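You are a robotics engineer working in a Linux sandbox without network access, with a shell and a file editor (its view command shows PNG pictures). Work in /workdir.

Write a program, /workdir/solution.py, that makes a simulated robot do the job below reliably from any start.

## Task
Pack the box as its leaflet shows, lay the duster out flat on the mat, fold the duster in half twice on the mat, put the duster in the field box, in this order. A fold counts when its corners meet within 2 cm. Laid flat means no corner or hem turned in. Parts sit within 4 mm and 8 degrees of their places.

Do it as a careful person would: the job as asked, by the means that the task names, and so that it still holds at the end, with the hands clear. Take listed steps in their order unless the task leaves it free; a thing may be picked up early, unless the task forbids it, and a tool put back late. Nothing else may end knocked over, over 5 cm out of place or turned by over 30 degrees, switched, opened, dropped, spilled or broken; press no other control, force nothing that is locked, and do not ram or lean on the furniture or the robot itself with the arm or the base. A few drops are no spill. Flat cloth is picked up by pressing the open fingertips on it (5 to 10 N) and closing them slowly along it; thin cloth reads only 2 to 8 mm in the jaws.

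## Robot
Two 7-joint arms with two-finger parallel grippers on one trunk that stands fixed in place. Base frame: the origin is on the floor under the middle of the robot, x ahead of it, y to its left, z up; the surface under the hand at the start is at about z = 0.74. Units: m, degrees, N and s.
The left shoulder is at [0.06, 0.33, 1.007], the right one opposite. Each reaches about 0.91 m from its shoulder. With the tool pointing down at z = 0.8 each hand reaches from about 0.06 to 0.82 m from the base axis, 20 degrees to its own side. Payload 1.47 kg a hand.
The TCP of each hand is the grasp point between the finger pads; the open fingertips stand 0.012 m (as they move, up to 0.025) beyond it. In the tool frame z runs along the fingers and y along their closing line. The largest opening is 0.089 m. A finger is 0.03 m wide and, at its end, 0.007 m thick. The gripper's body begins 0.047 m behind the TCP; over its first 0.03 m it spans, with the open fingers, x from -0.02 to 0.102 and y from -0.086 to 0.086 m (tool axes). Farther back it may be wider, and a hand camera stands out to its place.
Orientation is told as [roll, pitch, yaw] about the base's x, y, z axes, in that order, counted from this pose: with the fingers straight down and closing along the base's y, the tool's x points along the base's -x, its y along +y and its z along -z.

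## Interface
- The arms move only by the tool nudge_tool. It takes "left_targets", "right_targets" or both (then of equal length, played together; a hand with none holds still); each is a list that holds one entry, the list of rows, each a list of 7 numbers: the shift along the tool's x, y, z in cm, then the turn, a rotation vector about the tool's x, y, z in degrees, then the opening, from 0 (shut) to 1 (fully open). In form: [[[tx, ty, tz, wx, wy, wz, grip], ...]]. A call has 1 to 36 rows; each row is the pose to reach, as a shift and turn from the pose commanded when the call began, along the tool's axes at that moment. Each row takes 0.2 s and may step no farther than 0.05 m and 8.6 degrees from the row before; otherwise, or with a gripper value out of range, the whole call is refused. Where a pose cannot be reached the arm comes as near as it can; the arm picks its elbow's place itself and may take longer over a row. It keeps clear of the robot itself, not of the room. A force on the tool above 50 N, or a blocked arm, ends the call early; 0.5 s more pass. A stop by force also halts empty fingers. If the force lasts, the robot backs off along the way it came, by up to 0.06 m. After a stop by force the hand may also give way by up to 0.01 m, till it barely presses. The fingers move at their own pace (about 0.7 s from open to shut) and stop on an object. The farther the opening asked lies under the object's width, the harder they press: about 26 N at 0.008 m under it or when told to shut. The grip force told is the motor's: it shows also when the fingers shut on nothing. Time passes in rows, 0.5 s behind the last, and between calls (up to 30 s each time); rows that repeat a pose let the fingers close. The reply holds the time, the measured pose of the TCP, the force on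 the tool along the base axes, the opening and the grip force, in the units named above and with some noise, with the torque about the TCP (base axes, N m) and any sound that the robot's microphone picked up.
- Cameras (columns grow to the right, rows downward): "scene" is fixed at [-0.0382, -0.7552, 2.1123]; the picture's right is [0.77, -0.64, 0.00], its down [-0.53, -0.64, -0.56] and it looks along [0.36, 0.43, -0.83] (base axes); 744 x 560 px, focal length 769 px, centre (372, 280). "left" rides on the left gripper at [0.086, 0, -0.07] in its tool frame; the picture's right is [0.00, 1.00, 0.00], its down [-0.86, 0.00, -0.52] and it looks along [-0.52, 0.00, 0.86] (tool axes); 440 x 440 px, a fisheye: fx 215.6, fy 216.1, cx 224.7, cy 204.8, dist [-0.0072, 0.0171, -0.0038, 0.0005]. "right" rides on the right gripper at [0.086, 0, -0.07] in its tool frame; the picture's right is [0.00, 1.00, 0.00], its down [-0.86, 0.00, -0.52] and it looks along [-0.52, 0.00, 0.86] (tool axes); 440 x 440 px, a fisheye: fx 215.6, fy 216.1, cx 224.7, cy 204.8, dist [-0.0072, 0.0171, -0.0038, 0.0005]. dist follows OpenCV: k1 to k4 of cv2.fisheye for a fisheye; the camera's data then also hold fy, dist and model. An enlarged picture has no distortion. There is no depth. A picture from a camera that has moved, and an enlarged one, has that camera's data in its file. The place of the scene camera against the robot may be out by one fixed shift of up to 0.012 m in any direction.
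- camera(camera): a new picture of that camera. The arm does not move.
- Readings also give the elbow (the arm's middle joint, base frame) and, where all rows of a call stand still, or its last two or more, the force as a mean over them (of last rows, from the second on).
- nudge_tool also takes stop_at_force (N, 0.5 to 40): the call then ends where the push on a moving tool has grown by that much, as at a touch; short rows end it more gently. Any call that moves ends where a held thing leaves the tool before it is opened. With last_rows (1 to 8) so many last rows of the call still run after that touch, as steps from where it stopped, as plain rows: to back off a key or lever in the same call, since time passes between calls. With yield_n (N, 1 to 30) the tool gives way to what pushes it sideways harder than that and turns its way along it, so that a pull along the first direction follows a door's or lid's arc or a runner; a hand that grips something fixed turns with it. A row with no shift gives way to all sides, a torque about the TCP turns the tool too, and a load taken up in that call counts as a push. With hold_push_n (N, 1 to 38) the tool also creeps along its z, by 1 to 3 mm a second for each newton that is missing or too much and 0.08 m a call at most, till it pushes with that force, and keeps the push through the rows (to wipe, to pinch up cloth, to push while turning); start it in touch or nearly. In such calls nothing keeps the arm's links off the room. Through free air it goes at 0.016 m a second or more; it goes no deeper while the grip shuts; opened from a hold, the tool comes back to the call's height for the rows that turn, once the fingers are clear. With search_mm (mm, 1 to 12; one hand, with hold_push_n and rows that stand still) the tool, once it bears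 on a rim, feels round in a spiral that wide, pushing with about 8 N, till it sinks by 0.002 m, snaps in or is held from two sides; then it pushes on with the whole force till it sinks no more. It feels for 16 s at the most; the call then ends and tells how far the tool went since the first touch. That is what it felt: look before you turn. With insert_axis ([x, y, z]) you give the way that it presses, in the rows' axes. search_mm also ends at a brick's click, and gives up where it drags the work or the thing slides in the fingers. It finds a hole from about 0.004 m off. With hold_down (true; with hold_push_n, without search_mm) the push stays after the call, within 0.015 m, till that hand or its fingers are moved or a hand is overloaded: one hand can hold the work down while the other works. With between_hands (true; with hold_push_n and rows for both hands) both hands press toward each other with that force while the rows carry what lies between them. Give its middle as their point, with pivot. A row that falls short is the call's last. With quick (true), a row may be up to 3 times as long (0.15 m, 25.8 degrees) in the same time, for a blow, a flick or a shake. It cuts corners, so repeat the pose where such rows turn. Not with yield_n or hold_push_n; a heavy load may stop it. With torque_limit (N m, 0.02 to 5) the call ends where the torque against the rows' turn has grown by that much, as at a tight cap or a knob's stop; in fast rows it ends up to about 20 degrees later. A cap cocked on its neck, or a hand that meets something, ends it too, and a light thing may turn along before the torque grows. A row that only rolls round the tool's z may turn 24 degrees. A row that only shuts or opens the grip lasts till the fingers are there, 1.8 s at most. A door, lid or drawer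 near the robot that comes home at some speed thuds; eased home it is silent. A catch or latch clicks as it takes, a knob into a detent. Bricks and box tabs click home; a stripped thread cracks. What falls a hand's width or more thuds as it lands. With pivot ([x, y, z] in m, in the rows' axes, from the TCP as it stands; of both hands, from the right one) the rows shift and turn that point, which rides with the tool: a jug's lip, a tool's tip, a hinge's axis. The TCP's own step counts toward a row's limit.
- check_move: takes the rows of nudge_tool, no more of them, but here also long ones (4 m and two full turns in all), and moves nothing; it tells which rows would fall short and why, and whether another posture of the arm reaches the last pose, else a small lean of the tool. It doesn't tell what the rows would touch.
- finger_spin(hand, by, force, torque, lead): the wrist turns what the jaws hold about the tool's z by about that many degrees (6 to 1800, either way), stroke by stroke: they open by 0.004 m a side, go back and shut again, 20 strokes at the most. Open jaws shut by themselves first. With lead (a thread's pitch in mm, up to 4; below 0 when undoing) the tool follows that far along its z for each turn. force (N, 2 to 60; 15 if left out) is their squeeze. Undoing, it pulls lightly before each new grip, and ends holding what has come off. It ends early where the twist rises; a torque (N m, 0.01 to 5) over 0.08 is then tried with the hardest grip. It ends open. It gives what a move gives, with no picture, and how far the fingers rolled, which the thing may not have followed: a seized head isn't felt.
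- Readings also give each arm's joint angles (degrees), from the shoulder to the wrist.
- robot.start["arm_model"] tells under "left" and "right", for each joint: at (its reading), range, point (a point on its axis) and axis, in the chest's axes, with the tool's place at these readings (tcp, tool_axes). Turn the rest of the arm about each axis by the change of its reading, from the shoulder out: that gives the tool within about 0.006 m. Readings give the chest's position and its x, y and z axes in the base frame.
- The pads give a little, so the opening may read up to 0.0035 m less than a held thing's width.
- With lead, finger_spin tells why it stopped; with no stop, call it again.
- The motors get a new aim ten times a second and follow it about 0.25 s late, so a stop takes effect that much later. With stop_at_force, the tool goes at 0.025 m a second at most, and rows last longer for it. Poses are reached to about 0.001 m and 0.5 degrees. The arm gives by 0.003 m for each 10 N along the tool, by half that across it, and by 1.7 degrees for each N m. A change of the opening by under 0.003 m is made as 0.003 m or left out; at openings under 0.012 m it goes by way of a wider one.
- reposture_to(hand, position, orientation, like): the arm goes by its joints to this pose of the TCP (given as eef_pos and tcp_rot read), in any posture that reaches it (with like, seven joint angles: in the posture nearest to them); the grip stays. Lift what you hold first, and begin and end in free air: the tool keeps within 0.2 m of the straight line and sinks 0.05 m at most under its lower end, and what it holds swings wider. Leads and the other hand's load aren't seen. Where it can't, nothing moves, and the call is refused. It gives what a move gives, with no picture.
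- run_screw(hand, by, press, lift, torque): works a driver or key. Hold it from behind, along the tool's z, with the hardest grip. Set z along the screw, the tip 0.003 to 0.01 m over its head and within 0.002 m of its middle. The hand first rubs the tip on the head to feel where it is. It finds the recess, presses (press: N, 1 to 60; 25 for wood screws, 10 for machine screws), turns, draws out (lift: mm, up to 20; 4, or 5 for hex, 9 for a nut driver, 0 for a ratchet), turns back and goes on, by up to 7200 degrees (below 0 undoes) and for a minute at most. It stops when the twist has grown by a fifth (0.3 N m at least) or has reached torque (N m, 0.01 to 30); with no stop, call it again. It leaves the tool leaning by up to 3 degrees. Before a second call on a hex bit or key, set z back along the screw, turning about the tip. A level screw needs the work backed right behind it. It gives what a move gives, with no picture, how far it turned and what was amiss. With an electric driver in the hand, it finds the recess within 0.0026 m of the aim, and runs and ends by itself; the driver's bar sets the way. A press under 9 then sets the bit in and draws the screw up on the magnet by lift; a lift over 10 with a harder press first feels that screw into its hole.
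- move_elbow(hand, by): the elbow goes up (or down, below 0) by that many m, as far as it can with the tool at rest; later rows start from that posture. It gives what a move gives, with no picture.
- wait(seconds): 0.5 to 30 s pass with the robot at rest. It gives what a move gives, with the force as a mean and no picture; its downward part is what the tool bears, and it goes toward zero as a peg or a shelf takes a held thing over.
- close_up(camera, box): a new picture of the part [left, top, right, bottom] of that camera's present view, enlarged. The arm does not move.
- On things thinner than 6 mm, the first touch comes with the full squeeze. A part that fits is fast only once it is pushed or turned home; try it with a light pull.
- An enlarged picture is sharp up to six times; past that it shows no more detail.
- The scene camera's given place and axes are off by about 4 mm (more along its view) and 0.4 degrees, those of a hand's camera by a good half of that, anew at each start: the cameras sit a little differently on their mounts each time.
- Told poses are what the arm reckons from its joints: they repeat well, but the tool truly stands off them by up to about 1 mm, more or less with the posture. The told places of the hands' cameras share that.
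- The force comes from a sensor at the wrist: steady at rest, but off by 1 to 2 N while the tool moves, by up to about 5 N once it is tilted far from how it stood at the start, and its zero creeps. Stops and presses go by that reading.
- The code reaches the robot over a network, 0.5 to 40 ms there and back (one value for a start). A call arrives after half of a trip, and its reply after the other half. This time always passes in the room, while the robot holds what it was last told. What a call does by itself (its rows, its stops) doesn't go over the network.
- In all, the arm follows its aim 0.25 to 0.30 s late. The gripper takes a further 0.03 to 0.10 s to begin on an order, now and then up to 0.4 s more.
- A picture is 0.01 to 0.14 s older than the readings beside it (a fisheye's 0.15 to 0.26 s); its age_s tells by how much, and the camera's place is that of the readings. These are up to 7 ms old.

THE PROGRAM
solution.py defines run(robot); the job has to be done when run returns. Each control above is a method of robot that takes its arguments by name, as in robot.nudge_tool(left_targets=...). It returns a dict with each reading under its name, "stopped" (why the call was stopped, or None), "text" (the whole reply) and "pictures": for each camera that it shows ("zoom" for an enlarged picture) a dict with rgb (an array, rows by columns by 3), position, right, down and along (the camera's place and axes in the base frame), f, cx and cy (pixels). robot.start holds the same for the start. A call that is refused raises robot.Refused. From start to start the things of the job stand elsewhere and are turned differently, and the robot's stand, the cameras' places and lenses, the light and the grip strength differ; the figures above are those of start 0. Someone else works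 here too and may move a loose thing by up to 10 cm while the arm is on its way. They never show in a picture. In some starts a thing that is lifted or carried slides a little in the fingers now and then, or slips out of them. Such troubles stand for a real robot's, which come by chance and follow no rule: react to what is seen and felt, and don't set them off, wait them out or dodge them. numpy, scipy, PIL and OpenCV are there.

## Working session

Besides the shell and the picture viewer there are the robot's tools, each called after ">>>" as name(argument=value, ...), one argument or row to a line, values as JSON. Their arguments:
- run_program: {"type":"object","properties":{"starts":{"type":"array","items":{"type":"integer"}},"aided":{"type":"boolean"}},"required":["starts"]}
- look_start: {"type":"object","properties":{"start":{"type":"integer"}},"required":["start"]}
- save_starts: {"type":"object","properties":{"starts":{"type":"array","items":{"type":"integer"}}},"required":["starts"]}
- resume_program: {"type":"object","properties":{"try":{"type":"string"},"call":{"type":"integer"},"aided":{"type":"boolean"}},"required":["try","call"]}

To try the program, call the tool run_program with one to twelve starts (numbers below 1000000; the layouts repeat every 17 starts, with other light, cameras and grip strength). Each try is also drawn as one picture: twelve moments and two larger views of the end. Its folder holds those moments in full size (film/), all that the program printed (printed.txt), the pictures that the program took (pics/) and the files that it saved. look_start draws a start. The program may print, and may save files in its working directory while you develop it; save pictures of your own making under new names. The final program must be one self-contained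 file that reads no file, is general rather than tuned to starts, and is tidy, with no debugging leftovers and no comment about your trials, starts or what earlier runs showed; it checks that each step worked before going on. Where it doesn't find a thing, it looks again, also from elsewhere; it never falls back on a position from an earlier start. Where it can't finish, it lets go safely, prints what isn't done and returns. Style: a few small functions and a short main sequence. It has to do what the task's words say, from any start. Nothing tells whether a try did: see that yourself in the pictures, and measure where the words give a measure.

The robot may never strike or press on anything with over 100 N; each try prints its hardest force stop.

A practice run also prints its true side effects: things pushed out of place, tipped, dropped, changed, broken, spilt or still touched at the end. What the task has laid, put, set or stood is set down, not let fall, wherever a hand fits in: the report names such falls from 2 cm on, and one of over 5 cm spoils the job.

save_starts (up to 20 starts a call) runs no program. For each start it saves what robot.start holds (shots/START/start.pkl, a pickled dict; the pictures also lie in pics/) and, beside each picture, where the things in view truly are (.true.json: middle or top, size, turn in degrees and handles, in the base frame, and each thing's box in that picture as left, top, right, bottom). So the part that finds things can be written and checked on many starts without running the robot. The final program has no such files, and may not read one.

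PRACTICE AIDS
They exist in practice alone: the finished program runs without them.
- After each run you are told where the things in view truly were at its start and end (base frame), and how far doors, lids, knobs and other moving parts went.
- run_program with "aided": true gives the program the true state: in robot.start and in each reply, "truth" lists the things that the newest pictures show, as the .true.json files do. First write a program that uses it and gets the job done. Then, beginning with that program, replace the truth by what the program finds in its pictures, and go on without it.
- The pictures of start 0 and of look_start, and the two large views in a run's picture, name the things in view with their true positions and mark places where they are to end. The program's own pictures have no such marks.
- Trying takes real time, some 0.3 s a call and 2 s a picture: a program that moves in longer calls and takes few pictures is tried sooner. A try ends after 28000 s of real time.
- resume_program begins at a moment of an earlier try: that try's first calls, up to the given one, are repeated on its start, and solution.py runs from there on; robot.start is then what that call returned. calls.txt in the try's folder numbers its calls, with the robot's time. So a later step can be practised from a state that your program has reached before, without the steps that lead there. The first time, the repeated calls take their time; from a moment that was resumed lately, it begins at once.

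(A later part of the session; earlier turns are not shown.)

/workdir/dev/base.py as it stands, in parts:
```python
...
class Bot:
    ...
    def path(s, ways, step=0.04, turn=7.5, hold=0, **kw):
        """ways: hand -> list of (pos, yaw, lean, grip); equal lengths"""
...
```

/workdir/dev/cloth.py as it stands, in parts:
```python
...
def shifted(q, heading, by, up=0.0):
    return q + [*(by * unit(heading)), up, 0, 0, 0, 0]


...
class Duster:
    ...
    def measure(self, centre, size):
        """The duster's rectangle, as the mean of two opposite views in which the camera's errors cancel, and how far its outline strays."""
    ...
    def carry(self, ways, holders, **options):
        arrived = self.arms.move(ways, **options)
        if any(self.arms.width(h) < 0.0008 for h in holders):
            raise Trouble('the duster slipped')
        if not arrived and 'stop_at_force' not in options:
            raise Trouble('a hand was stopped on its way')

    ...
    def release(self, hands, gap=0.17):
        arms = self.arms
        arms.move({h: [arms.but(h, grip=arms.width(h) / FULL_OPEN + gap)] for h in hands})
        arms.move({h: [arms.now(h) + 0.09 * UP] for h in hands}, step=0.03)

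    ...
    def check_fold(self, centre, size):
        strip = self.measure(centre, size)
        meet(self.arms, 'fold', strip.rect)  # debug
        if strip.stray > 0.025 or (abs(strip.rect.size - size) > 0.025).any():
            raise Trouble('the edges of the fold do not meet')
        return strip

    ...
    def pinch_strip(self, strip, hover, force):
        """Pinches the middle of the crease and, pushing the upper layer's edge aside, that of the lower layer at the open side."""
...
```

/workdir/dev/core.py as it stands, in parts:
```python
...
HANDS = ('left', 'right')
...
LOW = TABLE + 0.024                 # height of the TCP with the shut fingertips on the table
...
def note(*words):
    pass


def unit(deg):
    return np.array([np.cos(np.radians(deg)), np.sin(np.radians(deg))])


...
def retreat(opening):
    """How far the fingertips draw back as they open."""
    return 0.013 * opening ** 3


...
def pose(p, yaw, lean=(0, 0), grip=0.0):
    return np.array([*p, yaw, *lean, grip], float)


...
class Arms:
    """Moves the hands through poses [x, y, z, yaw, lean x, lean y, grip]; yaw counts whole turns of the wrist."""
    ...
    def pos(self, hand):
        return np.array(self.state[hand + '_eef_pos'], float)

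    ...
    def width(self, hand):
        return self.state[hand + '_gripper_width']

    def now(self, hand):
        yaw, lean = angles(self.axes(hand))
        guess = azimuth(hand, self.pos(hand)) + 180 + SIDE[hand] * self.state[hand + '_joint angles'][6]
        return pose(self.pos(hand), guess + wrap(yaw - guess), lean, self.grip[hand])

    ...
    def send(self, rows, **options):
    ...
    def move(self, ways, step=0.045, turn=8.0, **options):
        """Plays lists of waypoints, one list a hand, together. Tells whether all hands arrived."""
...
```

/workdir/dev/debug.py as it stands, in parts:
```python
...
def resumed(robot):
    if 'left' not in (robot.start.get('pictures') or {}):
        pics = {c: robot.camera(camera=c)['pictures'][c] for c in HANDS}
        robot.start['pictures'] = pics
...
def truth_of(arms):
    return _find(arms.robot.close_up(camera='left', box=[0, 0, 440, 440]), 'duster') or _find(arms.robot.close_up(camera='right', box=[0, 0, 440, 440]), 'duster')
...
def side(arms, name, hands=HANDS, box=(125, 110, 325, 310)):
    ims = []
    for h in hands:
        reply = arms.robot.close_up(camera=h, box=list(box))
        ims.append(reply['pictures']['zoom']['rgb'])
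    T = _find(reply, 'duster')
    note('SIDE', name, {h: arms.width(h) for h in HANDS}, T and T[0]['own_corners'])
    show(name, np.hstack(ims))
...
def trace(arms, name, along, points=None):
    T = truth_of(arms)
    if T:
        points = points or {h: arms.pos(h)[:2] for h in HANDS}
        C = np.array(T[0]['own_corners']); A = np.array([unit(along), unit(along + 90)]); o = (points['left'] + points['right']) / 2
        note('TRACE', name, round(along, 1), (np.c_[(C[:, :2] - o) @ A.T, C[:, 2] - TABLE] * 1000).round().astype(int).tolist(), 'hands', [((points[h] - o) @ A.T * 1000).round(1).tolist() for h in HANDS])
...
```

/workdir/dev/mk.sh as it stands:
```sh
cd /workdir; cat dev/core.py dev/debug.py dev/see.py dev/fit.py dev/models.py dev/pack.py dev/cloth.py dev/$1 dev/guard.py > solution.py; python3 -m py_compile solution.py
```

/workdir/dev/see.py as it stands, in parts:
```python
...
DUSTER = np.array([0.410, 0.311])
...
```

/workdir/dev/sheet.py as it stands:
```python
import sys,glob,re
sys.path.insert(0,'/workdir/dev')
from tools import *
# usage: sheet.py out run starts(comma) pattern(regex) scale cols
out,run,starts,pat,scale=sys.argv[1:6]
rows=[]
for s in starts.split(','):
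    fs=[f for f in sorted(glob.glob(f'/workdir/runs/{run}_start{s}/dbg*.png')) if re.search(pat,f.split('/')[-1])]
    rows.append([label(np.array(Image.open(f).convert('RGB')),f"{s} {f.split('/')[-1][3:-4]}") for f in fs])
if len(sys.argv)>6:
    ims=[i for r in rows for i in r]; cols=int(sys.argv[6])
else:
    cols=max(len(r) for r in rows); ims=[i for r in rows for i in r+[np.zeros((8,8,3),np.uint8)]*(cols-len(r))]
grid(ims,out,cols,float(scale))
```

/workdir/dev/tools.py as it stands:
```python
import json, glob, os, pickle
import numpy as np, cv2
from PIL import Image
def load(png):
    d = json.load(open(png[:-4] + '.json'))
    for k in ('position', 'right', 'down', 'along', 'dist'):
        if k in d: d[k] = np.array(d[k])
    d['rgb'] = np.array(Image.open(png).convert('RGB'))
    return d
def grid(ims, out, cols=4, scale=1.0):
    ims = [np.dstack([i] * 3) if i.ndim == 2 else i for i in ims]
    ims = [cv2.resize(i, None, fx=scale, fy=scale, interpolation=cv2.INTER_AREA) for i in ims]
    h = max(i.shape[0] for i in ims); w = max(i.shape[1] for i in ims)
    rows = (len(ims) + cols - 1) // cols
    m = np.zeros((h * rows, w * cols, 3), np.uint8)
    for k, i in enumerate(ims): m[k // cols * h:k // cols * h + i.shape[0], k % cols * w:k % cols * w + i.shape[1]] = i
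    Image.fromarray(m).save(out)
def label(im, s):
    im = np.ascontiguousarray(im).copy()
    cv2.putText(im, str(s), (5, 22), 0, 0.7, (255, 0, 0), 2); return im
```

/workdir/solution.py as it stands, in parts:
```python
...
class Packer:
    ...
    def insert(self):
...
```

```bash
cd /workdir; python3 dev/sheet.py tmp/m.png 065 0,1,2,3,4,6,7,8,11,13,14,15 '_W' 0.5 7; python3 -c "
from PIL import Image; print(Image.open('tmp/m.png').size)"; ls runs/065_start6 runs/065_start6/pics | head -80; cat runs/065_start1/calls.txt | sed -n '95,135p' | cut -c1-120
```

```text
(2520, 990)
runs/065_start6:
calls.txt
dbg01_None.png
dbg02_heap.png
dbg03_trail.png
dbg04_trail.png
dbg05_trail.png
dbg06_trail.png
dbg07_W.png
dbg08_unfurled.png
dbg09_heap.png
dbg10_trail.png
dbg11_trail.png
dbg12_trail.png
dbg13_trail.png
dbg14_W.png
dbg15_unfurled.png
dbg16_heap.png
dbg17_trail.png
dbg18_trail.png
dbg19_trail.png
dbg20_trail.png
dbg21_W.png
dbg22_unfurled.png
film
film.png
log.txt
pics
printed.txt
solution.py

runs/065_start6/pics:
000_left.json
000_left.png
000_right.json
000_right.png
000_scene.json
000_scene.png
003_zoom.json
003_zoom.png
004_zoom.json
004_zoom.png
015_right.json
015_right.png
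018_zoom.json
018_zoom.png
030_left.json
030_left.png
033_zoom.json
033_zoom.png
045_right.json
045_right.png
048_zoom.json
048_zoom.png
060_left.json
060_left.png
063_zoom.json
063_zoom.png
078_zoom.json
078_zoom.png
099_zoom.json
099_zoom.png
100_zoom.json
100_zoom.png
110_left.json
110_left.png
114_zoom.json
114_zoom.png
125_right.json
125_right.png
130_zoom.json
130_zoom.png
140_left.json
140_left.png
143_zoom.json
143_zoom.png
154_right.json
154_right.png
157_zoom.json
157_zoom.png
95 178.9 s close_up
96 179.1 s close_up
97 180.6 s nudge_tool
98 181.8 s nudge_tool
99 183.1 s nudge_tool
100 186.3 s nudge_tool
101 186.3 s close_up
102 189.1 s nudge_tool
103 189.1 s close_up
104 192.2 s nudge_tool
105 193.6 s nudge_tool
106 194.7 s nudge_tool
107 196.8 s nudge_tool
108 196.8 s close_up
109 199.3 s nudge_tool
110 200.4 s nudge_tool
111 200.4 s close_up
112 200.5 s close_up
113 200.5 s close_up
114 202.9 s nudge_tool
115 204.8 s nudge_tool
116 206.4 s nudge_tool
117 207.1 s nudge_tool
118 209.2 s nudge_tool
119 209.2 s close_up
120 210.0 s nudge_tool
121 211.9 s nudge_tool
122 220.9 s nudge_tool
123 220.9 s close_up
124 220.9 s close_up
125 220.9 s close_up
126 224.1 s nudge_tool
127 224.1 s close_up
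128 224.1 s close_up
129 224.1 s close_up
130 227.8 s nudge_tool
131 229.6 s nudge_tool
132 231.6 s nudge_tool
133 234.3 s nudge_tool
134 234.3 s close_up
135 235.7 s move_elbow
```

View /workdir/tmp/m.png

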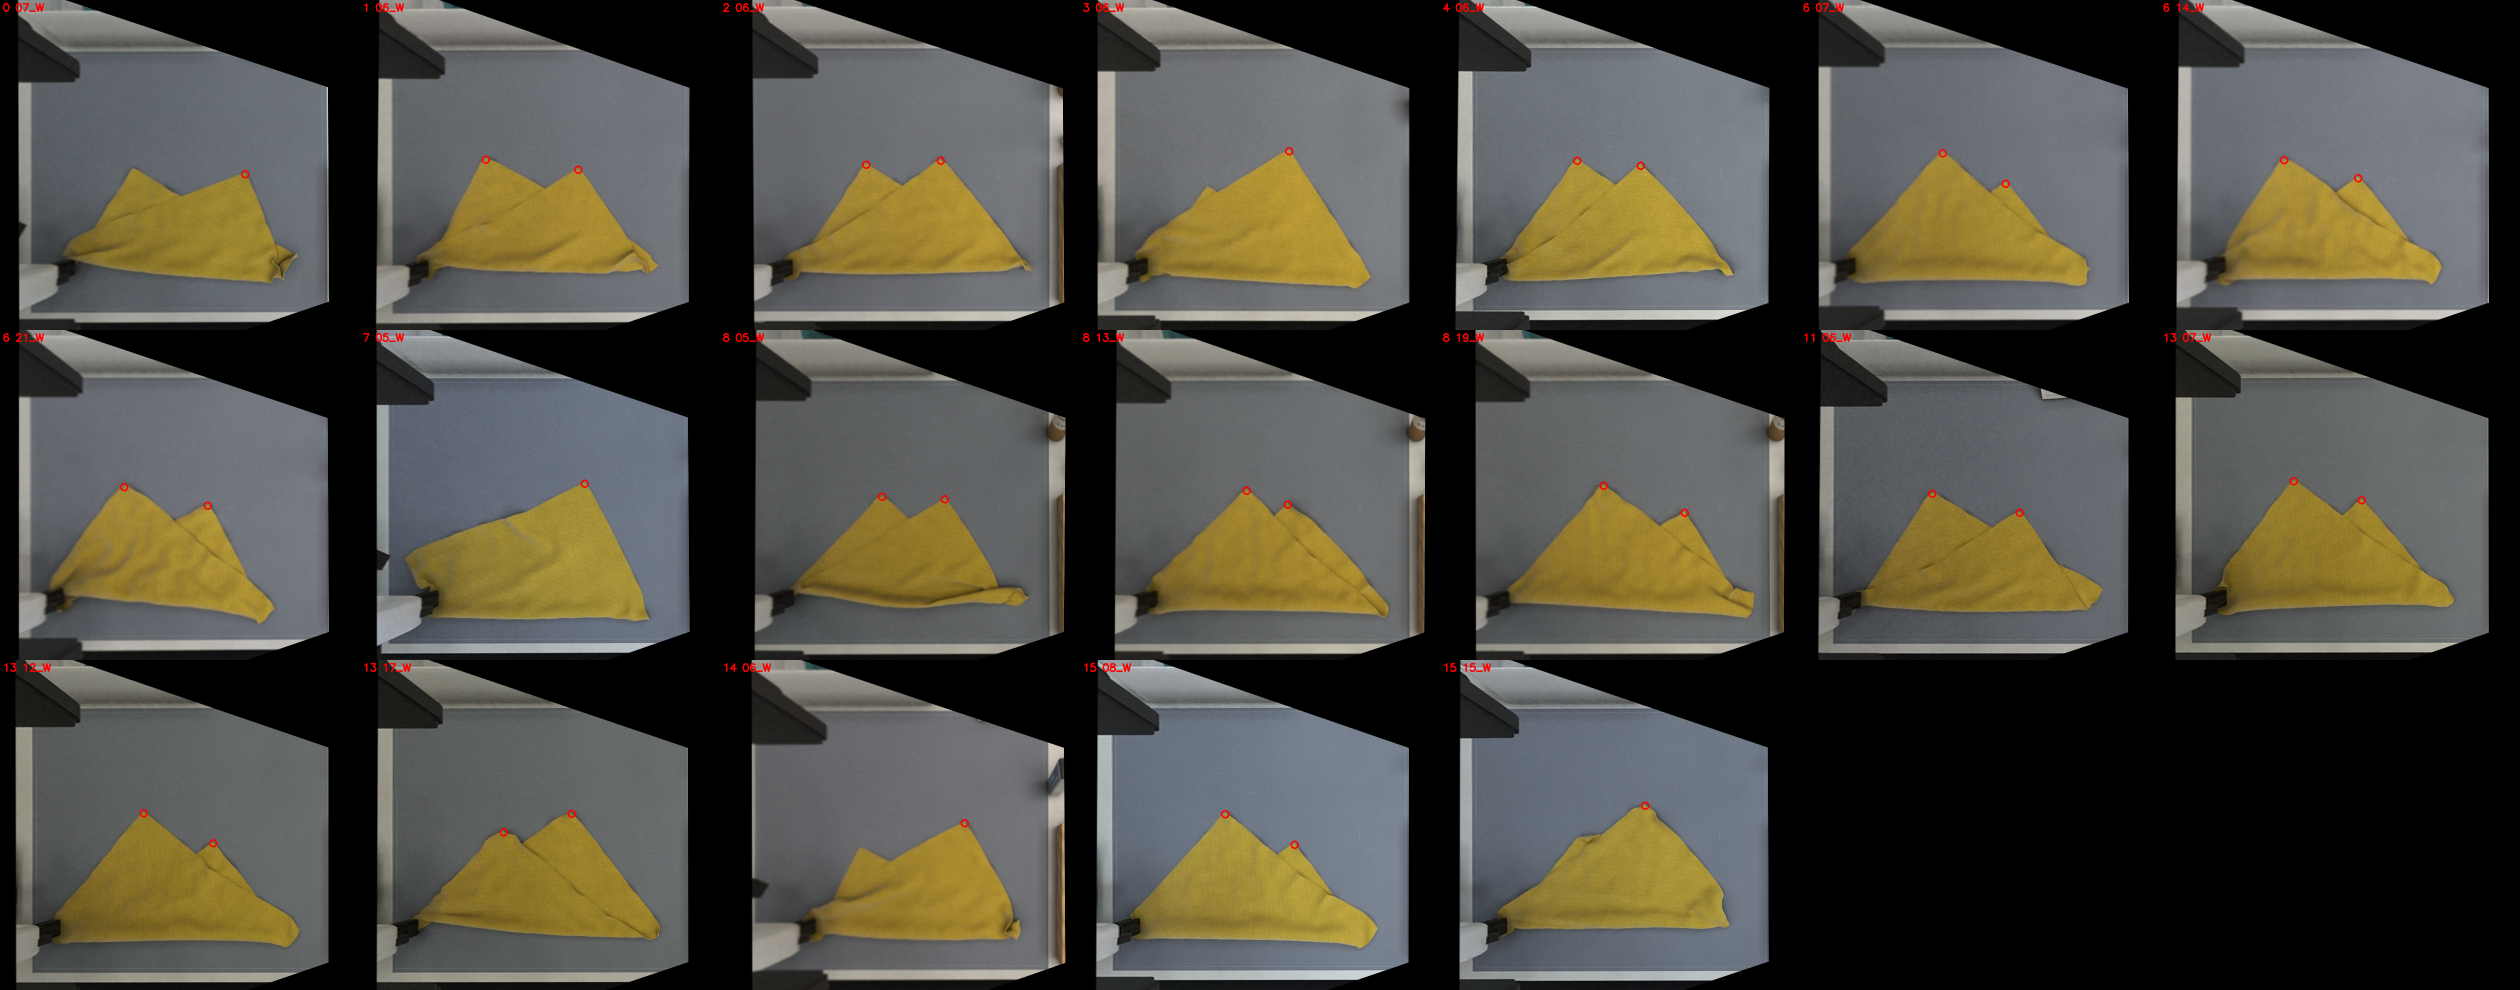

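```bash
cd /workdir; for d in runs/03[0-9]_* runs/04[0-9]_* runs/05[0-3]_* runs/063* runs/064*; do echo "$d $(stat -c %y $d/solution.py | cut -c12-19) $(stat -c %y $d/log.txt | cut -c12-19) $(grep -oE '^  \[[0-9]+s sim [0-9.]+' $d/log.txt | sed -n '1p;$p' | tr '\n' ' ')"; done; for s in 7 0 3; do echo "== $s"; grep -n "STAGE fold" runs/065_start$s/log.txt | head -1; t=$(grep "STAGE fold" runs/065_start$s/log.txt | head -1 | cut -d' ' -f3); grep -E " ($t|$((t-1)))\.[0-9] s" runs/065_start$s/calls.txt; done; cat dev/x25.py
```

```text
runs/030_start4 11:57:57 12:00:50   [5s sim 161.6   [170s sim 202.1 
runs/031_start4 12:10:53 12:14:07   [6s sim 161.6   [193s sim 200.7 
runs/032_start4 12:16:31 12:19:28   [6s sim 161.7   [175s sim 206.7 
runs/033_start4 12:22:19 12:25:42   [5s sim 161.6   [200s sim 214.0 
runs/034_start4 12:28:08 12:31:05   [4s sim 161.7   [174s sim 214.0 
runs/035_start4 12:34:04 12:37:31   [5s sim 161.7   [204s sim 217.1 
runs/036_start4 12:38:47 12:44:50   [6s sim 161.7   [360s sim 247.2 
runs/037_start4 12:48:59 12:55:28   [4s sim 161.7   [386s sim 245.8 
runs/038_start13 13:03:50 13:24:59   [660s sim 140.9   [1266s sim 274.3 
runs/039_start4 13:27:44 13:31:07   [3s sim 159.8   [201s sim 219.2 
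runs/040_start4 13:34:29 13:34:35   [4s sim 160.6   [5s sim 161.9 
runs/041_start4 13:35:25 13:43:34   [4s sim 159.8   [488s sim 260.5 
runs/042_start4 13:45:07 13:49:54   [7s sim 161.7   [284s sim 204.7 
runs/043_start4 13:51:28 13:53:47   [6s sim 161.4   [137s sim 197.7 
runs/044_start4 14:04:04 14:07:25   [5s sim 161.6   [198s sim 203.2 
runs/045_start4 14:10:46 14:13:36   [3s sim 161.5   [167s sim 194.6 
runs/046_start4 14:15:32 14:19:53   [6s sim 161.5   [257s sim 205.7 
runs/047_start4 14:23:01 14:26:34   [6s sim 161.6   [209s sim 197.6 
runs/048_start4 14:27:44 14:30:50   [6s sim 161.6   [182s sim 194.8 
runs/049_start4 14:33:05 14:35:44   [6s sim 161.6   [155s sim 195.2 
runs/050_start4 14:37:55 14:39:54   [6s sim 161.6   [118s sim 193.3 
runs/051_start4 14:40:48 14:44:08   [7s sim 161.6   [196s sim 202.4 
runs/052_start4 14:45:55 14:48:08   [6s sim 161.4   [132s sim 185.1 
runs/053_start4 14:50:18 14:52:26   [6s sim 161.6   [127s sim 184.6 
runs/063_start4 17:02:55 17:16:20   [790s sim 200.8   [804s sim 208.2 
runs/064_start4 17:17:36 17:20:27   [10s sim 201.2   [168s sim 226.6 
== 7
121:STAGE fold 185 s [0.414 0.155] d [9, 12] top 0.754 open 0.51
102 184.8 s nudge_tool
103 184.8 s close_up
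104 185.0 s close_up
105 185.0 s close_up
== 0
149:STAGE fold 232 s [0.417 0.157] d [3, 10] top 0.751 open 0.51
125 231.1 s nudge_tool
126 232.3 s nudge_tool
127 232.3 s close_up
128 232.4 s close_up
129 232.4 s close_up
== 3
142:STAGE fold 221 s [0.413 0.156] d [6, 14] top 0.758 open 0.51
120 221.0 s nudge_tool
121 221.0 s close_up
122 221.2 s close_up
123 221.2 s close_up

CAP = 999
def spread(arms, name):
    T = truth_of(arms)
    C = np.array(T[0]['own_corners']); D = np.linalg.norm(C[:, None] - C, axis=2) * 1000
    print(name, round(arms.state['time_s']), 'w', arms.width('right'), 'd', sorted(int(v) for v in D[np.triu_indices(4, 1)]), 'top', T[0]['top_z'], (C * 1000).astype(int).tolist())
def peek(arms, name, p, r=0.06):
    a = arms.zoom('left', [[p[0] + i * r, p[1] + j * r, p[2] + k * r] for i in (-1, 1) for j in (-1, 1) for k in (-0.6, 0.6)])['rgb']
    show(name, a)
def trial(robot, leans, depth, opening, force, stow=True):
    resumed(robot)
    arms = Arms(robot)
    d = Duster(arms, [0.482, 0.024])
    rect, along, bay = Rect(0.394, 0.052, 21.8, 0.211, 0.16), 21.8, np.array([0.3435, 0.024 - 0.445])
    edge = rect.at(-1, 0) + 0.004 * unit(along)
    arms.aim_camera({'left': pose([0.4, 0.2, 0.86], 240, 18 * unit(240), 1)})
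    nip = Nip(edge + depth * unit(along), along, 90, opening, True, leans)
    d.touch({'right': nip.at(0)}, force)
    peek(arms, 'touch', [*edge, 0.76])
    d.rub({'right': nip}, np.r_[np.linspace(0.1, 1, 10), 1], force)
    peek(arms, 'shut', [*edge, 0.76])
    spread(arms, 'pinched')
    yaw = nip.yaw
    top = rect.centre + 0.05 * unit(along)
    d.carry({'right': [pose([*(nip.point + 0.01 * unit(along)), LOW + 0.06], yaw), pose([*top, LOW + 0.21], yaw), pose([*top, LOW + 0.25], yaw)]}, ['right'], step=0.028)
    arms.aim_camera({'left': pose([0.5, 0.33, 0.92], 260, 28 * unit(260), 1)})
    peek(arms, 'hang', [*top, 0.89], 0.13)
    spread(arms, 'hang')
    if not stow:
        return
    over = lambda y, z, lean=0: pose([bay[0], bay[1] + y, z], 180, (lean, 0))
    d.carry({'right': [over(0.25, LOW + 0.22), over(0.12, LOW + 0.21), over(0.03, LOW + 0.175), over(-0.03, LOW + 0.12, 5), over(-0.088, LOW + 0.02, 10)]}, ['right'], step=0.025)
    spread(arms, 'down')
    d.release(['right'])
    arms.aim_camera({'right': d.viewpoint('right', np.array(bay), 1.0, 90)})
    show('end', arms.zoom('right', square(bay, (0.14, 0.16)))['rgb'])
    spread(arms, 'end')
def run(robot):
    trial(robot, (6, 8, 12, 20), 0.026, 0.5, 8)
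```

```bash
cd /workdir; python3 dev/sheet.py tmp/m.png 065 0,1,7,3,4,14 'pinched|hang' 0.42 4; python3 -c "
from PIL import Image; print(Image.open('tmp/m.png').size)"
```

```text
(1480, 740)
```

View /workdir/tmp/m.png

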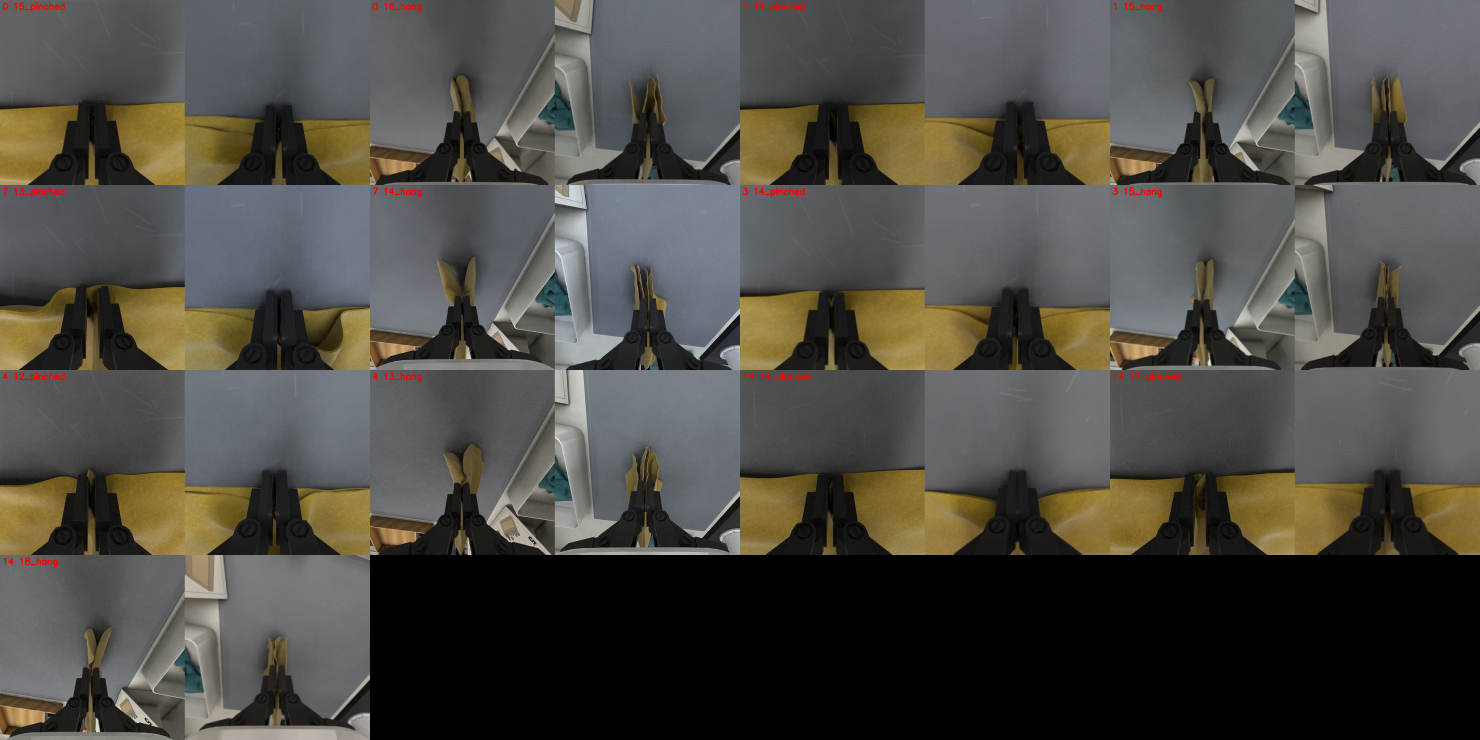

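```bash
cd /workdir; cp dev/cloth.py dev/cloth_065.py; cat > dev/x26.py <<'EOF'

CAP, LAP, PULL = 999, 0.014, 0.002
def regrip(d, hand, inward, out, by, opening=0.6, above=0.007, look=True):
    arms = d.arms
    q = arms.now(hand)
    at = lambda v, z, grip: shifted(q, inward, v, z - retreat(grip)) + [0, 0, 0, 0, 0, 0, grip - q[6]]
    arms.move({hand: [at(0, 0.005, 0), at(0, 0.005, 0.25), at(0, 0.005, 0.45), at(-out, 0.006, opening)]})
    if look: side(arms, 'open', [hand])
    arms.move({hand: [at(-out, 0.028, opening), at(by, 0.028, opening), at(by, above, opening)]}, step=0.012)
    if look: side(arms, 'over', [hand])
    arms.send({hand: [at(by, above, opening * t) for t in (0.8, 0.6, 0.4, 0.2, 0, 0)]})
    if look: side(arms, 'shut', [hand])
    note('widths', {h: arms.width(h) for h in HANDS})
def fold2(d, strip, left=True):
    arms = d.arms
    nips = d.pinch_strip(strip, 0.003, 7)
    regrip(d, 'right', strip.along + 90, 0.012, 0.014)
    trace(arms, 'regripR', strip.along, {h: nip.point for h, nip in nips.items()})
    if left:
        regrip(d, 'left', strip.along - 90, 0.0, 0.0)
        trace(arms, 'regripL', strip.along, {h: nip.point for h, nip in nips.items()})
    spots = {h: arms.pos(h)[:2] for h in HANDS}
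    spots['right'] = spots['right'] - PULL * unit(strip.along + 90)
    way = lambda legs: {h: [pose([*(spots[h] + u * unit(strip.along)), LOW + z], nips[h].yaw) for u, z in legs] for h in HANDS}
    d.carry(way([(0, 0.09), (0, 0.2), (0.12, 0.2)]), HANDS, step=0.028)
    side(arms, 'hang', box=(90, 60, 360, 330))
    trace(arms, 'hang2', strip.along)
    d.carry(way([(0.12, 0.185), (0.045, 0.14), (-0.015, 0.09), (-0.105, 0.025), (-0.14, 0.008)]), HANDS, step=0.025)
    trace(arms, 'laid', strip.along)
    d.release(HANDS)
    return d.check_fold(strip.rect.centre - 0.04 * unit(strip.along), DUSTER * 0.51)
def run(robot):
    resumed(robot)
    arms = Arms(robot)
    mat = np.array([0.482, 0.024 + 0.05 * round((arms.pos('right')[1] + 0.356) / 0.05)])
    note('MAT', mat)
    d = Duster(arms, mat)
    C = np.array(truth_of(arms)[0]['own_corners'])
    strip = d.measure(C[:, :2].mean(0) + 0.077 * unit(102), DUSTER * [1.01, 0.51])
    fold2(d, strip)
EOF
sh dev/mk.sh x26.py
```

```text
(no output)
```

>>> resume_program(
  try="065_start1",
  call=110,
  aided=true,
)

```text
start 1: the program ran to its end; ended at 265 s after 51 calls; force stops 0; side effects: none; picture: runs/066_start1/film.png
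truly, at the start (base frame, m): flight pack middle [0.572, -0.334, 0.795], turned -120.0 degrees; flight pack middle [0.675, -0.358, 0.795], turned 35.0 degrees; glue bottle middle [0.562, -0.432, 0.791], turned 102.0 degrees; propeller tube middle [0.646, -0.458, 0.807], turned 151.0 degrees; cell checker middle [0.619, -0.533, 0.778], turned 120.0 degrees; duster middle [0.592, 0.066, 0.761], its own corners [[0.542, 0.159, 0.741], [0.497, 0.099, 0.747], [0.696, -0.058, 0.741], [0.589, 0.12, 0.749]], 20% lying open; mat top [0.482, 0.024, 0.74], turned -90.0 degrees; field box top [0.343, -0.421, 0.746], turned -90.0 degrees; charging chart middle [0.243, -0.764, 0.873], turned 0.0 degrees; field box middle [0.375, -0.421, 0.763], turned -90.0 degrees
truly, at the end (base frame, m): flight pack middle [0.572, -0.334, 0.795], turned -120.0 degrees; flight pack middle [0.675, -0.358, 0.795], turned 35.0 degrees; glue bottle middle [0.562, -0.432, 0.791], turned 102.0 degrees; propeller tube middle [0.646, -0.458, 0.807], turned 151.0 degrees; cell checker middle [0.619, -0.533, 0.778], turned 120.0 degrees; duster middle [0.409, -0.005, 0.745], its own corners [[0.511, -0.071, 0.741], [0.522, -0.057, 0.741], [0.524, -0.061, 0.743], [0.513, -0.063, 0.759]], 26% lying open; mat top [0.482, 0.024, 0.74], turned -90.0 degrees; field box top [0.343, -0.421, 0.746], turned -90.0 degrees; field box middle [0.375, -0.421, 0.763], turned -90.0 degrees; field box leaflet middle [0.831, -0.359, 0.873], turned -97.0 degrees
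```

>>> resume_program(
  try="065_start7",
  call=102,
  aided=true,
)

```text
start 7: the program ran to its end; ended at 251 s after 50 calls; force stops 0; side effects: none; picture: runs/067_start7/film.png
truly, at the start (base frame, m): flight pack middle [0.472, -0.585, 0.795], turned -90.0 degrees; flight pack middle [0.597, -0.318, 0.795], turned 163.0 degrees; glue bottle middle [0.671, -0.346, 0.791], turned 14.0 degrees; propeller tube middle [0.554, -0.459, 0.807], turned 107.0 degrees; cell checker middle [0.664, -0.404, 0.778], turned 81.0 degrees; duster middle [0.58, 0.056, 0.76], its own corners [[0.527, 0.15, 0.741], [0.481, 0.082, 0.748], [0.683, -0.082, 0.741], [0.572, 0.126, 0.747]], 20% lying open; mat top [0.482, 0.024, 0.74], turned -90.0 degrees; field box top [0.343, -0.421, 0.746], turned -90.0 degrees; charging chart middle [0.243, -0.764, 0.873], turned 0.0 degrees; field box middle [0.375, -0.421, 0.763], turned -90.0 degrees
truly, at the end (base frame, m): flight pack middle [0.472, -0.585, 0.795], turned -90.0 degrees; flight pack middle [0.597, -0.318, 0.795], turned 163.0 degrees; glue bottle middle [0.671, -0.346, 0.791], turned 14.0 degrees; propeller tube middle [0.554, -0.459, 0.807], turned 107.0 degrees; cell checker middle [0.664, -0.404, 0.778], turned 81.0 degrees; duster middle [0.406, -0.004, 0.745], its own corners [[0.527, -0.056, 0.741], [0.508, -0.061, 0.748], [0.499, -0.076, 0.743], [0.506, -0.064, 0.749]], 27% lying open; mat top [0.482, 0.024, 0.74], turned -90.0 degrees; field box top [0.343, -0.421, 0.746], turned -90.0 degrees; field box middle [0.375, -0.421, 0.763], turned -90.0 degrees
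```

```bash
cd /workdir; for d in runs/066* runs/067*; do echo "$d $(stat -c %y $d/solution.py | cut -c12-19) $(stat -c %y $d/log.txt | cut -c12-19) $(grep -oE '^  \[[0-9]+s sim [0-9.]+' $d/log.txt | sed -n '1p;$p' | tr '\n' ' ')"; grep -E '^(TRACE|widths|STAGE|TROUBLE|MAT|Trace)' $d/log.txt | cut -c1-140; done; python3 dev/folds.py 066 067
cat > dev/m2.py <<'EOF'
import sys,glob,re
sys.path.insert(0,'/workdir/dev')
from tools import *
# usage: m2.py runs(comma) pattern size cols
ims=[]
for r in sys.argv[1].split(','):
    for f in sorted(glob.glob(f'/workdir/runs/{r}*/dbg*.png')):
        if re.search(sys.argv[2],f.split('/')[-1]):
            a=np.array(Image.open(f).convert('RGB'))
            parts=np.split(a,2,1) if a.shape[1]==2*a.shape[0] else [a]
            ims+=[label(np.ascontiguousarray(cv2.resize(p,(int(sys.argv[3]),)*2,interpolation=cv2.INTER_AREA)),f"{r} {f.split('/')[-1][3:-4]}") for p in parts]
grid(ims,'/workdir/tmp/m.png',int(sys.argv[4]),1.0)
EOF
python3 dev/m2.py 066,067 'pinched|open|over|shut|hang|0[5-9]_measure|1._measure' 300 6
```

```text
runs/066_start1 18:26:14 18:45:33   [842s sim 201.6   [1155s sim 265.1 
MAT [0.482 0.024]
TRACE strip 12.6 [[-211, -69, 8], [-208, -67, 6], [208, -69, 1], [202, -67, 13]] hands [[-0.1, 73.5], [0.1, -73.5]]
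TRACE pinch2 12.6 [[-191, -70, 8], [-190, -68, 6], [191, -71, 1], [185, -67, 14]] hands [[-0.1, 73.5], [0.1, -73.5]]
widths {'left': 0.0054, 'right': 0.0027}
widths {'left': 0.0054, 'right': 0.0085}
TRACE regripR 12.6 [[-183, -77, 7], [-188, -70, 6], [191, -72, 1], [179, -70, 14]] hands [[-0.1, 73.5], [0.1, -73.5]]
widths {'left': 0.0037, 'right': 0.0085}
TRACE regripL 12.6 [[-183, -76, 7], [-188, -70, 6], [191, -72, 1], [179, -70, 14]] hands [[-0.1, 73.5], [0.1, -73.5]]
TRACE hang2 12.6 [[-15, -90, 18], [2, -82, 6], [8, -84, 4], [23, -90, 23]] hands [[0.1, 67.1], [-0.1, -67.1]]
TRACE laid 12.6 [[173, -94, 1], [186, -82, 1], [187, -88, 3], [176, -87, 20]] hands [[-0.7, 66.0], [0.7, -66.0]]
STAGE fold 265 s [0.213 0.159] d [4, 16, 17, 19, 19, 21] top 0.76 open 0.26
runs/067_start7 18:46:39 19:04:32   [738s sim 186.1   [1070s sim 250.3 
MAT [0.482 0.024]
TRACE strip 12.2 [[212, -64, 4], [200, -67, 2], [-210, -71, 5], [-204, -65, 1]] hands [[1.1, 72.0], [-1.1, -72.0]]
TRACE pinch2 12.2 [[199, -58, 4], [187, -61, 2], [-188, -70, 4], [-184, -64, 1]] hands [[1.1, 72.0], [-1.1, -72.0]]
widths {'left': 0.0075, 'right': 0.0037}
widths {'left': 0.0075, 'right': 0.0041}
TRACE regripR 12.2 [[192, -65, 4], [171, -69, 2], [-179, -77, 6], [-185, -64, 2]] hands [[1.1, 72.0], [-1.1, -72.0]]
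widths {'left': 0.0024, 'right': 0.0041}
TRACE regripL 12.2 [[192, -65, 4], [171, -69, 2], [-179, -77, 7], [-185, -63, 1]] hands [[1.1, 72.0], [-1.1, -72.0]]
TRACE hang2 12.2 [[-6, -81, 1], [15, -88, 27], [-41, -101, 31], [-12, -85, 19]] hands [[1.0, 64.4], [-1.0, -64.4]]
TRACE laid 12.2 [[191, -83, 1], [170, -84, 8], [158, -96, 3], [169, -86, 9]] hands [[1.4, 63.4], [-1.4, -63.4]]
STAGE fold 250 s [0.215 0.157] d [3, 15, 18, 20, 23, 34] top 0.765 open 0.27
066_1 fold 213x159 s5 max 21 [[-8,-7,0],[5,5,0],[7,1,2],[-4,1,18]]
067_7 fold 215x157 s9 max 34 [[18,6,0],[-1,4,7],[-13,-10,2],[-4,1,8]]
```

View /workdir/tmp/m.png

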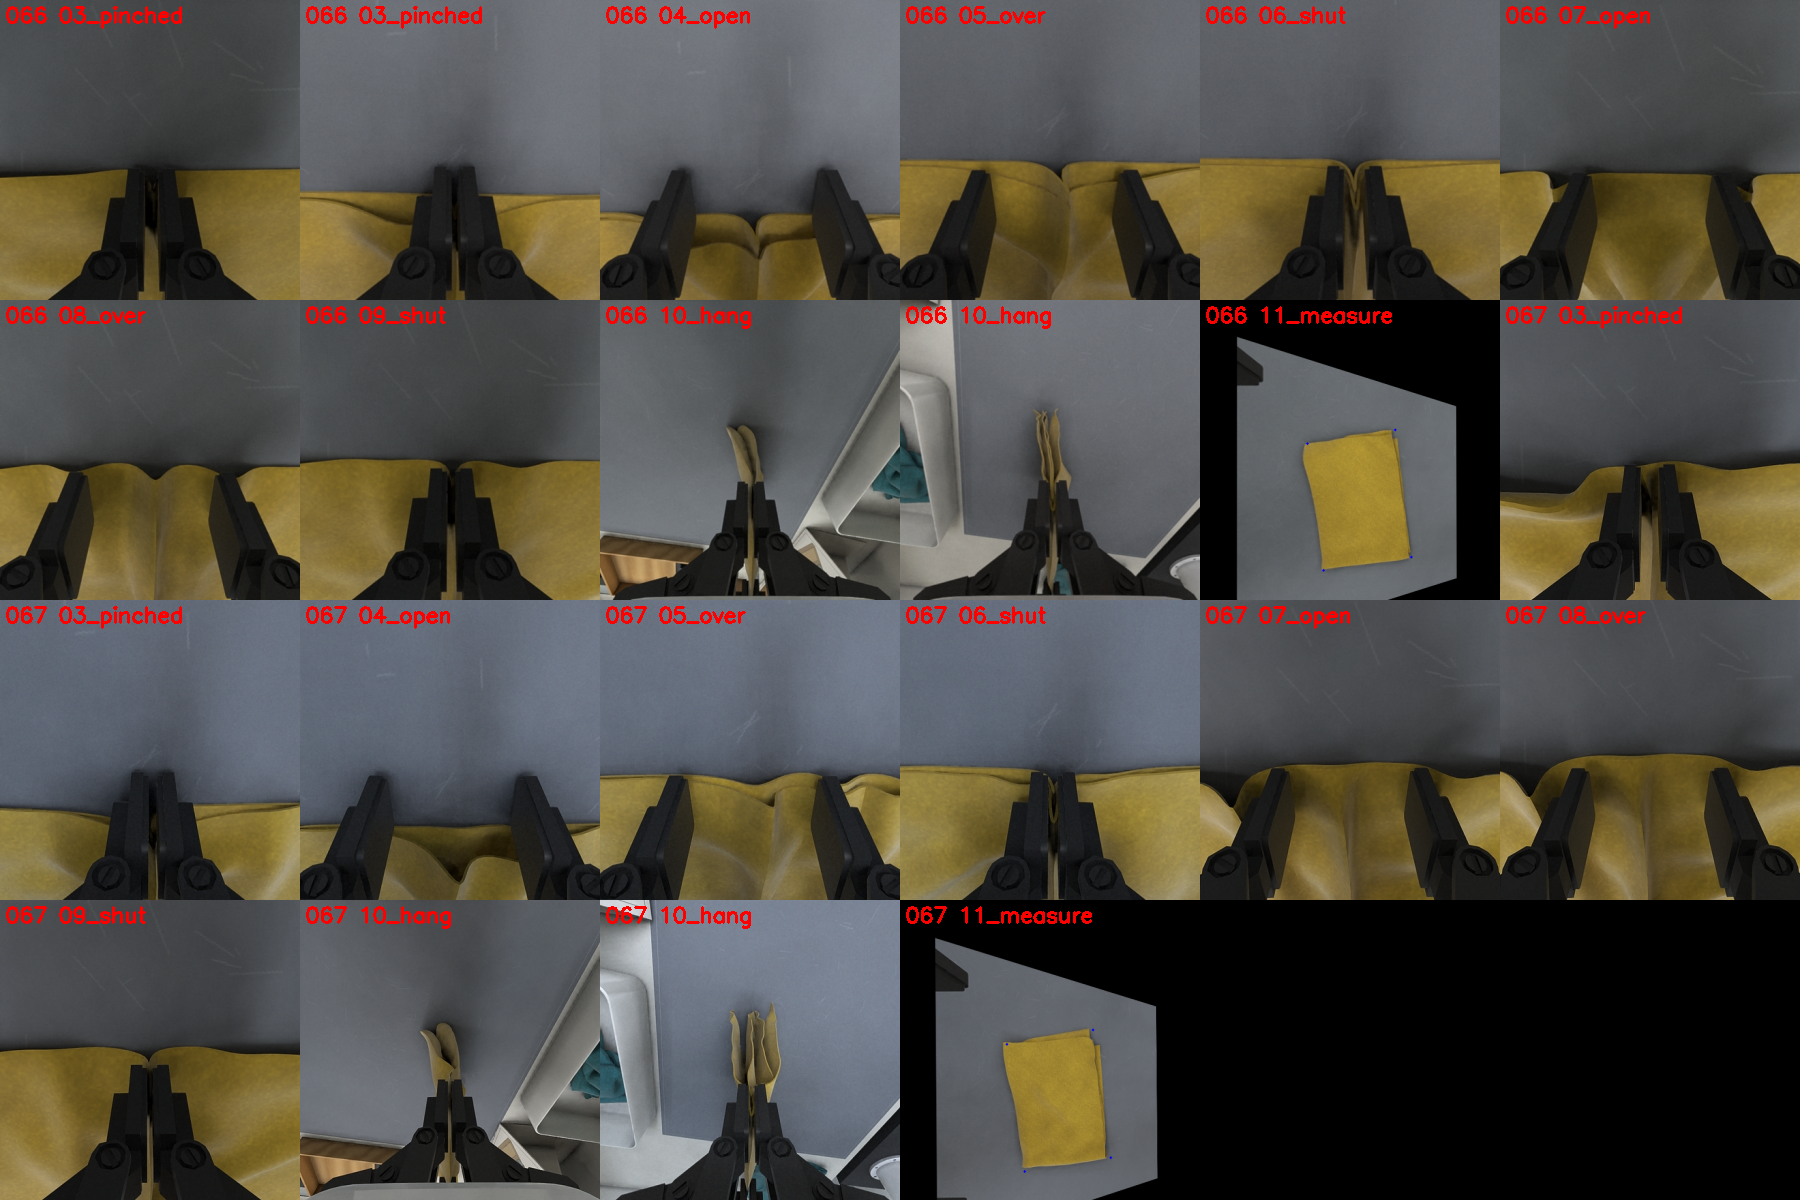

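```bash
cd /workdir; python3 - <<'EOF'
s=open('dev/x26.py').read()
a=s.index('def regrip'); b=s.index('    spots =')
s='''
CAP, LAP, PULL = 999, 0.010, 0.002
def regrip(d, hand, inward, out, by, opening=0.3, above=0.006, look=True):
    arms = d.arms
    q = arms.now(hand)
    at = lambda v, z, grip: shifted(q, inward, v, z - retreat(grip)) + [0, 0, 0, 0, 0, 0, grip - q[6]]
    arms.move({hand: [at(0, 0.005, 0), at(0, 0.005, 0.2), at(-out, 0.006, opening), at(-out, 0.035, opening), at(by, 0.035, opening)]}, step=0.015)
    if look: side(arms, 'open', [hand])
    arms.move({hand: [at(by, above, opening)]}, step=0.008)
    if look: side(arms, 'over', [hand])
    arms.send({hand: [at(by, above, opening * t) for t in (0.66, 0.33, 0, 0)]})
    if look: side(arms, 'shut', [hand])
    note('widths', {h: arms.width(h) for h in HANDS})
def fold2(d, strip, left=False):
    arms = d.arms
    nips = d.pinch_strip(strip, 0.003, 7)
    regrip(d, 'right', strip.along + 90, 0.015, 0.018)
    trace(arms, 'regripR', strip.along, {h: nip.point for h, nip in nips.items()})
'''+s[b:]
open('dev/x27.py','w').write(s)
EOF
sh dev/mk.sh x27.py
cat > dev/tr.sh <<'EOF'
cd /workdir; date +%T; for r in "$@"; do for d in runs/$r*; do echo "$d $(grep -oE '^  \[[0-9]+s sim [0-9.]+' $d/log.txt | sed -n '1p;$p' | tr '\n' ' ')"; grep -E '^(TRACE|widths|TROUBLE|Trace)' $d/log.txt | sed 's/ hands.*//; s/, /,/g; s/TRACE //' | cut -c1-120; done; done; python3 dev/folds.py "$@"
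EOF
```

```text
(no output)
```

>>> resume_program(
  try="065_start7",
  call=102,
  aided=true,
)

```text
start 7: the program ran to its end; ended at 236 s after 43 calls; force stops 0; side effects: none; picture: runs/068_start7/film.png
truly, at the start (base frame, m): flight pack middle [0.472, -0.585, 0.795], turned -90.0 degrees; flight pack middle [0.597, -0.318, 0.795], turned 163.0 degrees; glue bottle middle [0.671, -0.346, 0.791], turned 14.0 degrees; propeller tube middle [0.554, -0.459, 0.807], turned 107.0 degrees; cell checker middle [0.664, -0.404, 0.778], turned 81.0 degrees; duster middle [0.58, 0.056, 0.76], its own corners [[0.527, 0.15, 0.741], [0.481, 0.082, 0.748], [0.683, -0.082, 0.741], [0.572, 0.126, 0.747]], 20% lying open; mat top [0.482, 0.024, 0.74], turned -90.0 degrees; field box top [0.343, -0.421, 0.746], turned -90.0 degrees; charging chart middle [0.243, -0.764, 0.873], turned 0.0 degrees; field box middle [0.375, -0.421, 0.763], turned -90.0 degrees
truly, at the end (base frame, m): flight pack middle [0.472, -0.585, 0.795], turned -90.0 degrees; flight pack middle [0.597, -0.318, 0.795], turned 163.0 degrees; glue bottle middle [0.671, -0.346, 0.791], turned 14.0 degrees; propeller tube middle [0.554, -0.459, 0.807], turned 107.0 degrees; cell checker middle [0.664, -0.404, 0.778], turned 81.0 degrees; duster middle [0.406, -0.004, 0.746], its own corners [[0.527, -0.053, 0.748], [0.505, -0.062, 0.744], [0.502, -0.077, 0.746], [0.518, -0.054, 0.746]], 27% lying open; mat top [0.482, 0.024, 0.74], turned -90.0 degrees; field box top [0.343, -0.421, 0.746], turned -90.0 degrees; field box middle [0.375, -0.421, 0.763], turned -90.0 degrees
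```

```bash
cd /workdir; sh dev/tr.sh 068; python3 dev/m2.py 068 'in\.|pinched|open|over|shut|hang|0[5-9]_measure|1._measure|01_measure' 380 5
```

```text
19:14:38
runs/068_start7   [5s sim 186.1   [241s sim 236.2 
strip 12.2 [[212,-62,4],[200,-65,2],[-210,-69,5],[-204,-63,1]]
pinch2 12.2 [[194,-65,3],[181,-67,2],[-190,-68,5],[-187,-63,1]]
widths {'left': 0.0082,'right': 0.0037}
widths {'left': 0.0082,'right': 0.0037}
regripR 12.2 [[194,-65,4],[174,-68,1],[-178,-77,6],[-187,-63,2]]
hang2 12.2 [[-11,-63,2],[-4,-73,26],[-28,-92,23],[-12,-68,4]]
laid 12.2 [[194,-78,8],[171,-82,4],[166,-96,5],[184,-77,6]]
068_7 fold 215x159 s11 max 35 [[15,7,7],[-8,1,3],[-13,-14,5],[6,7,5]]
```

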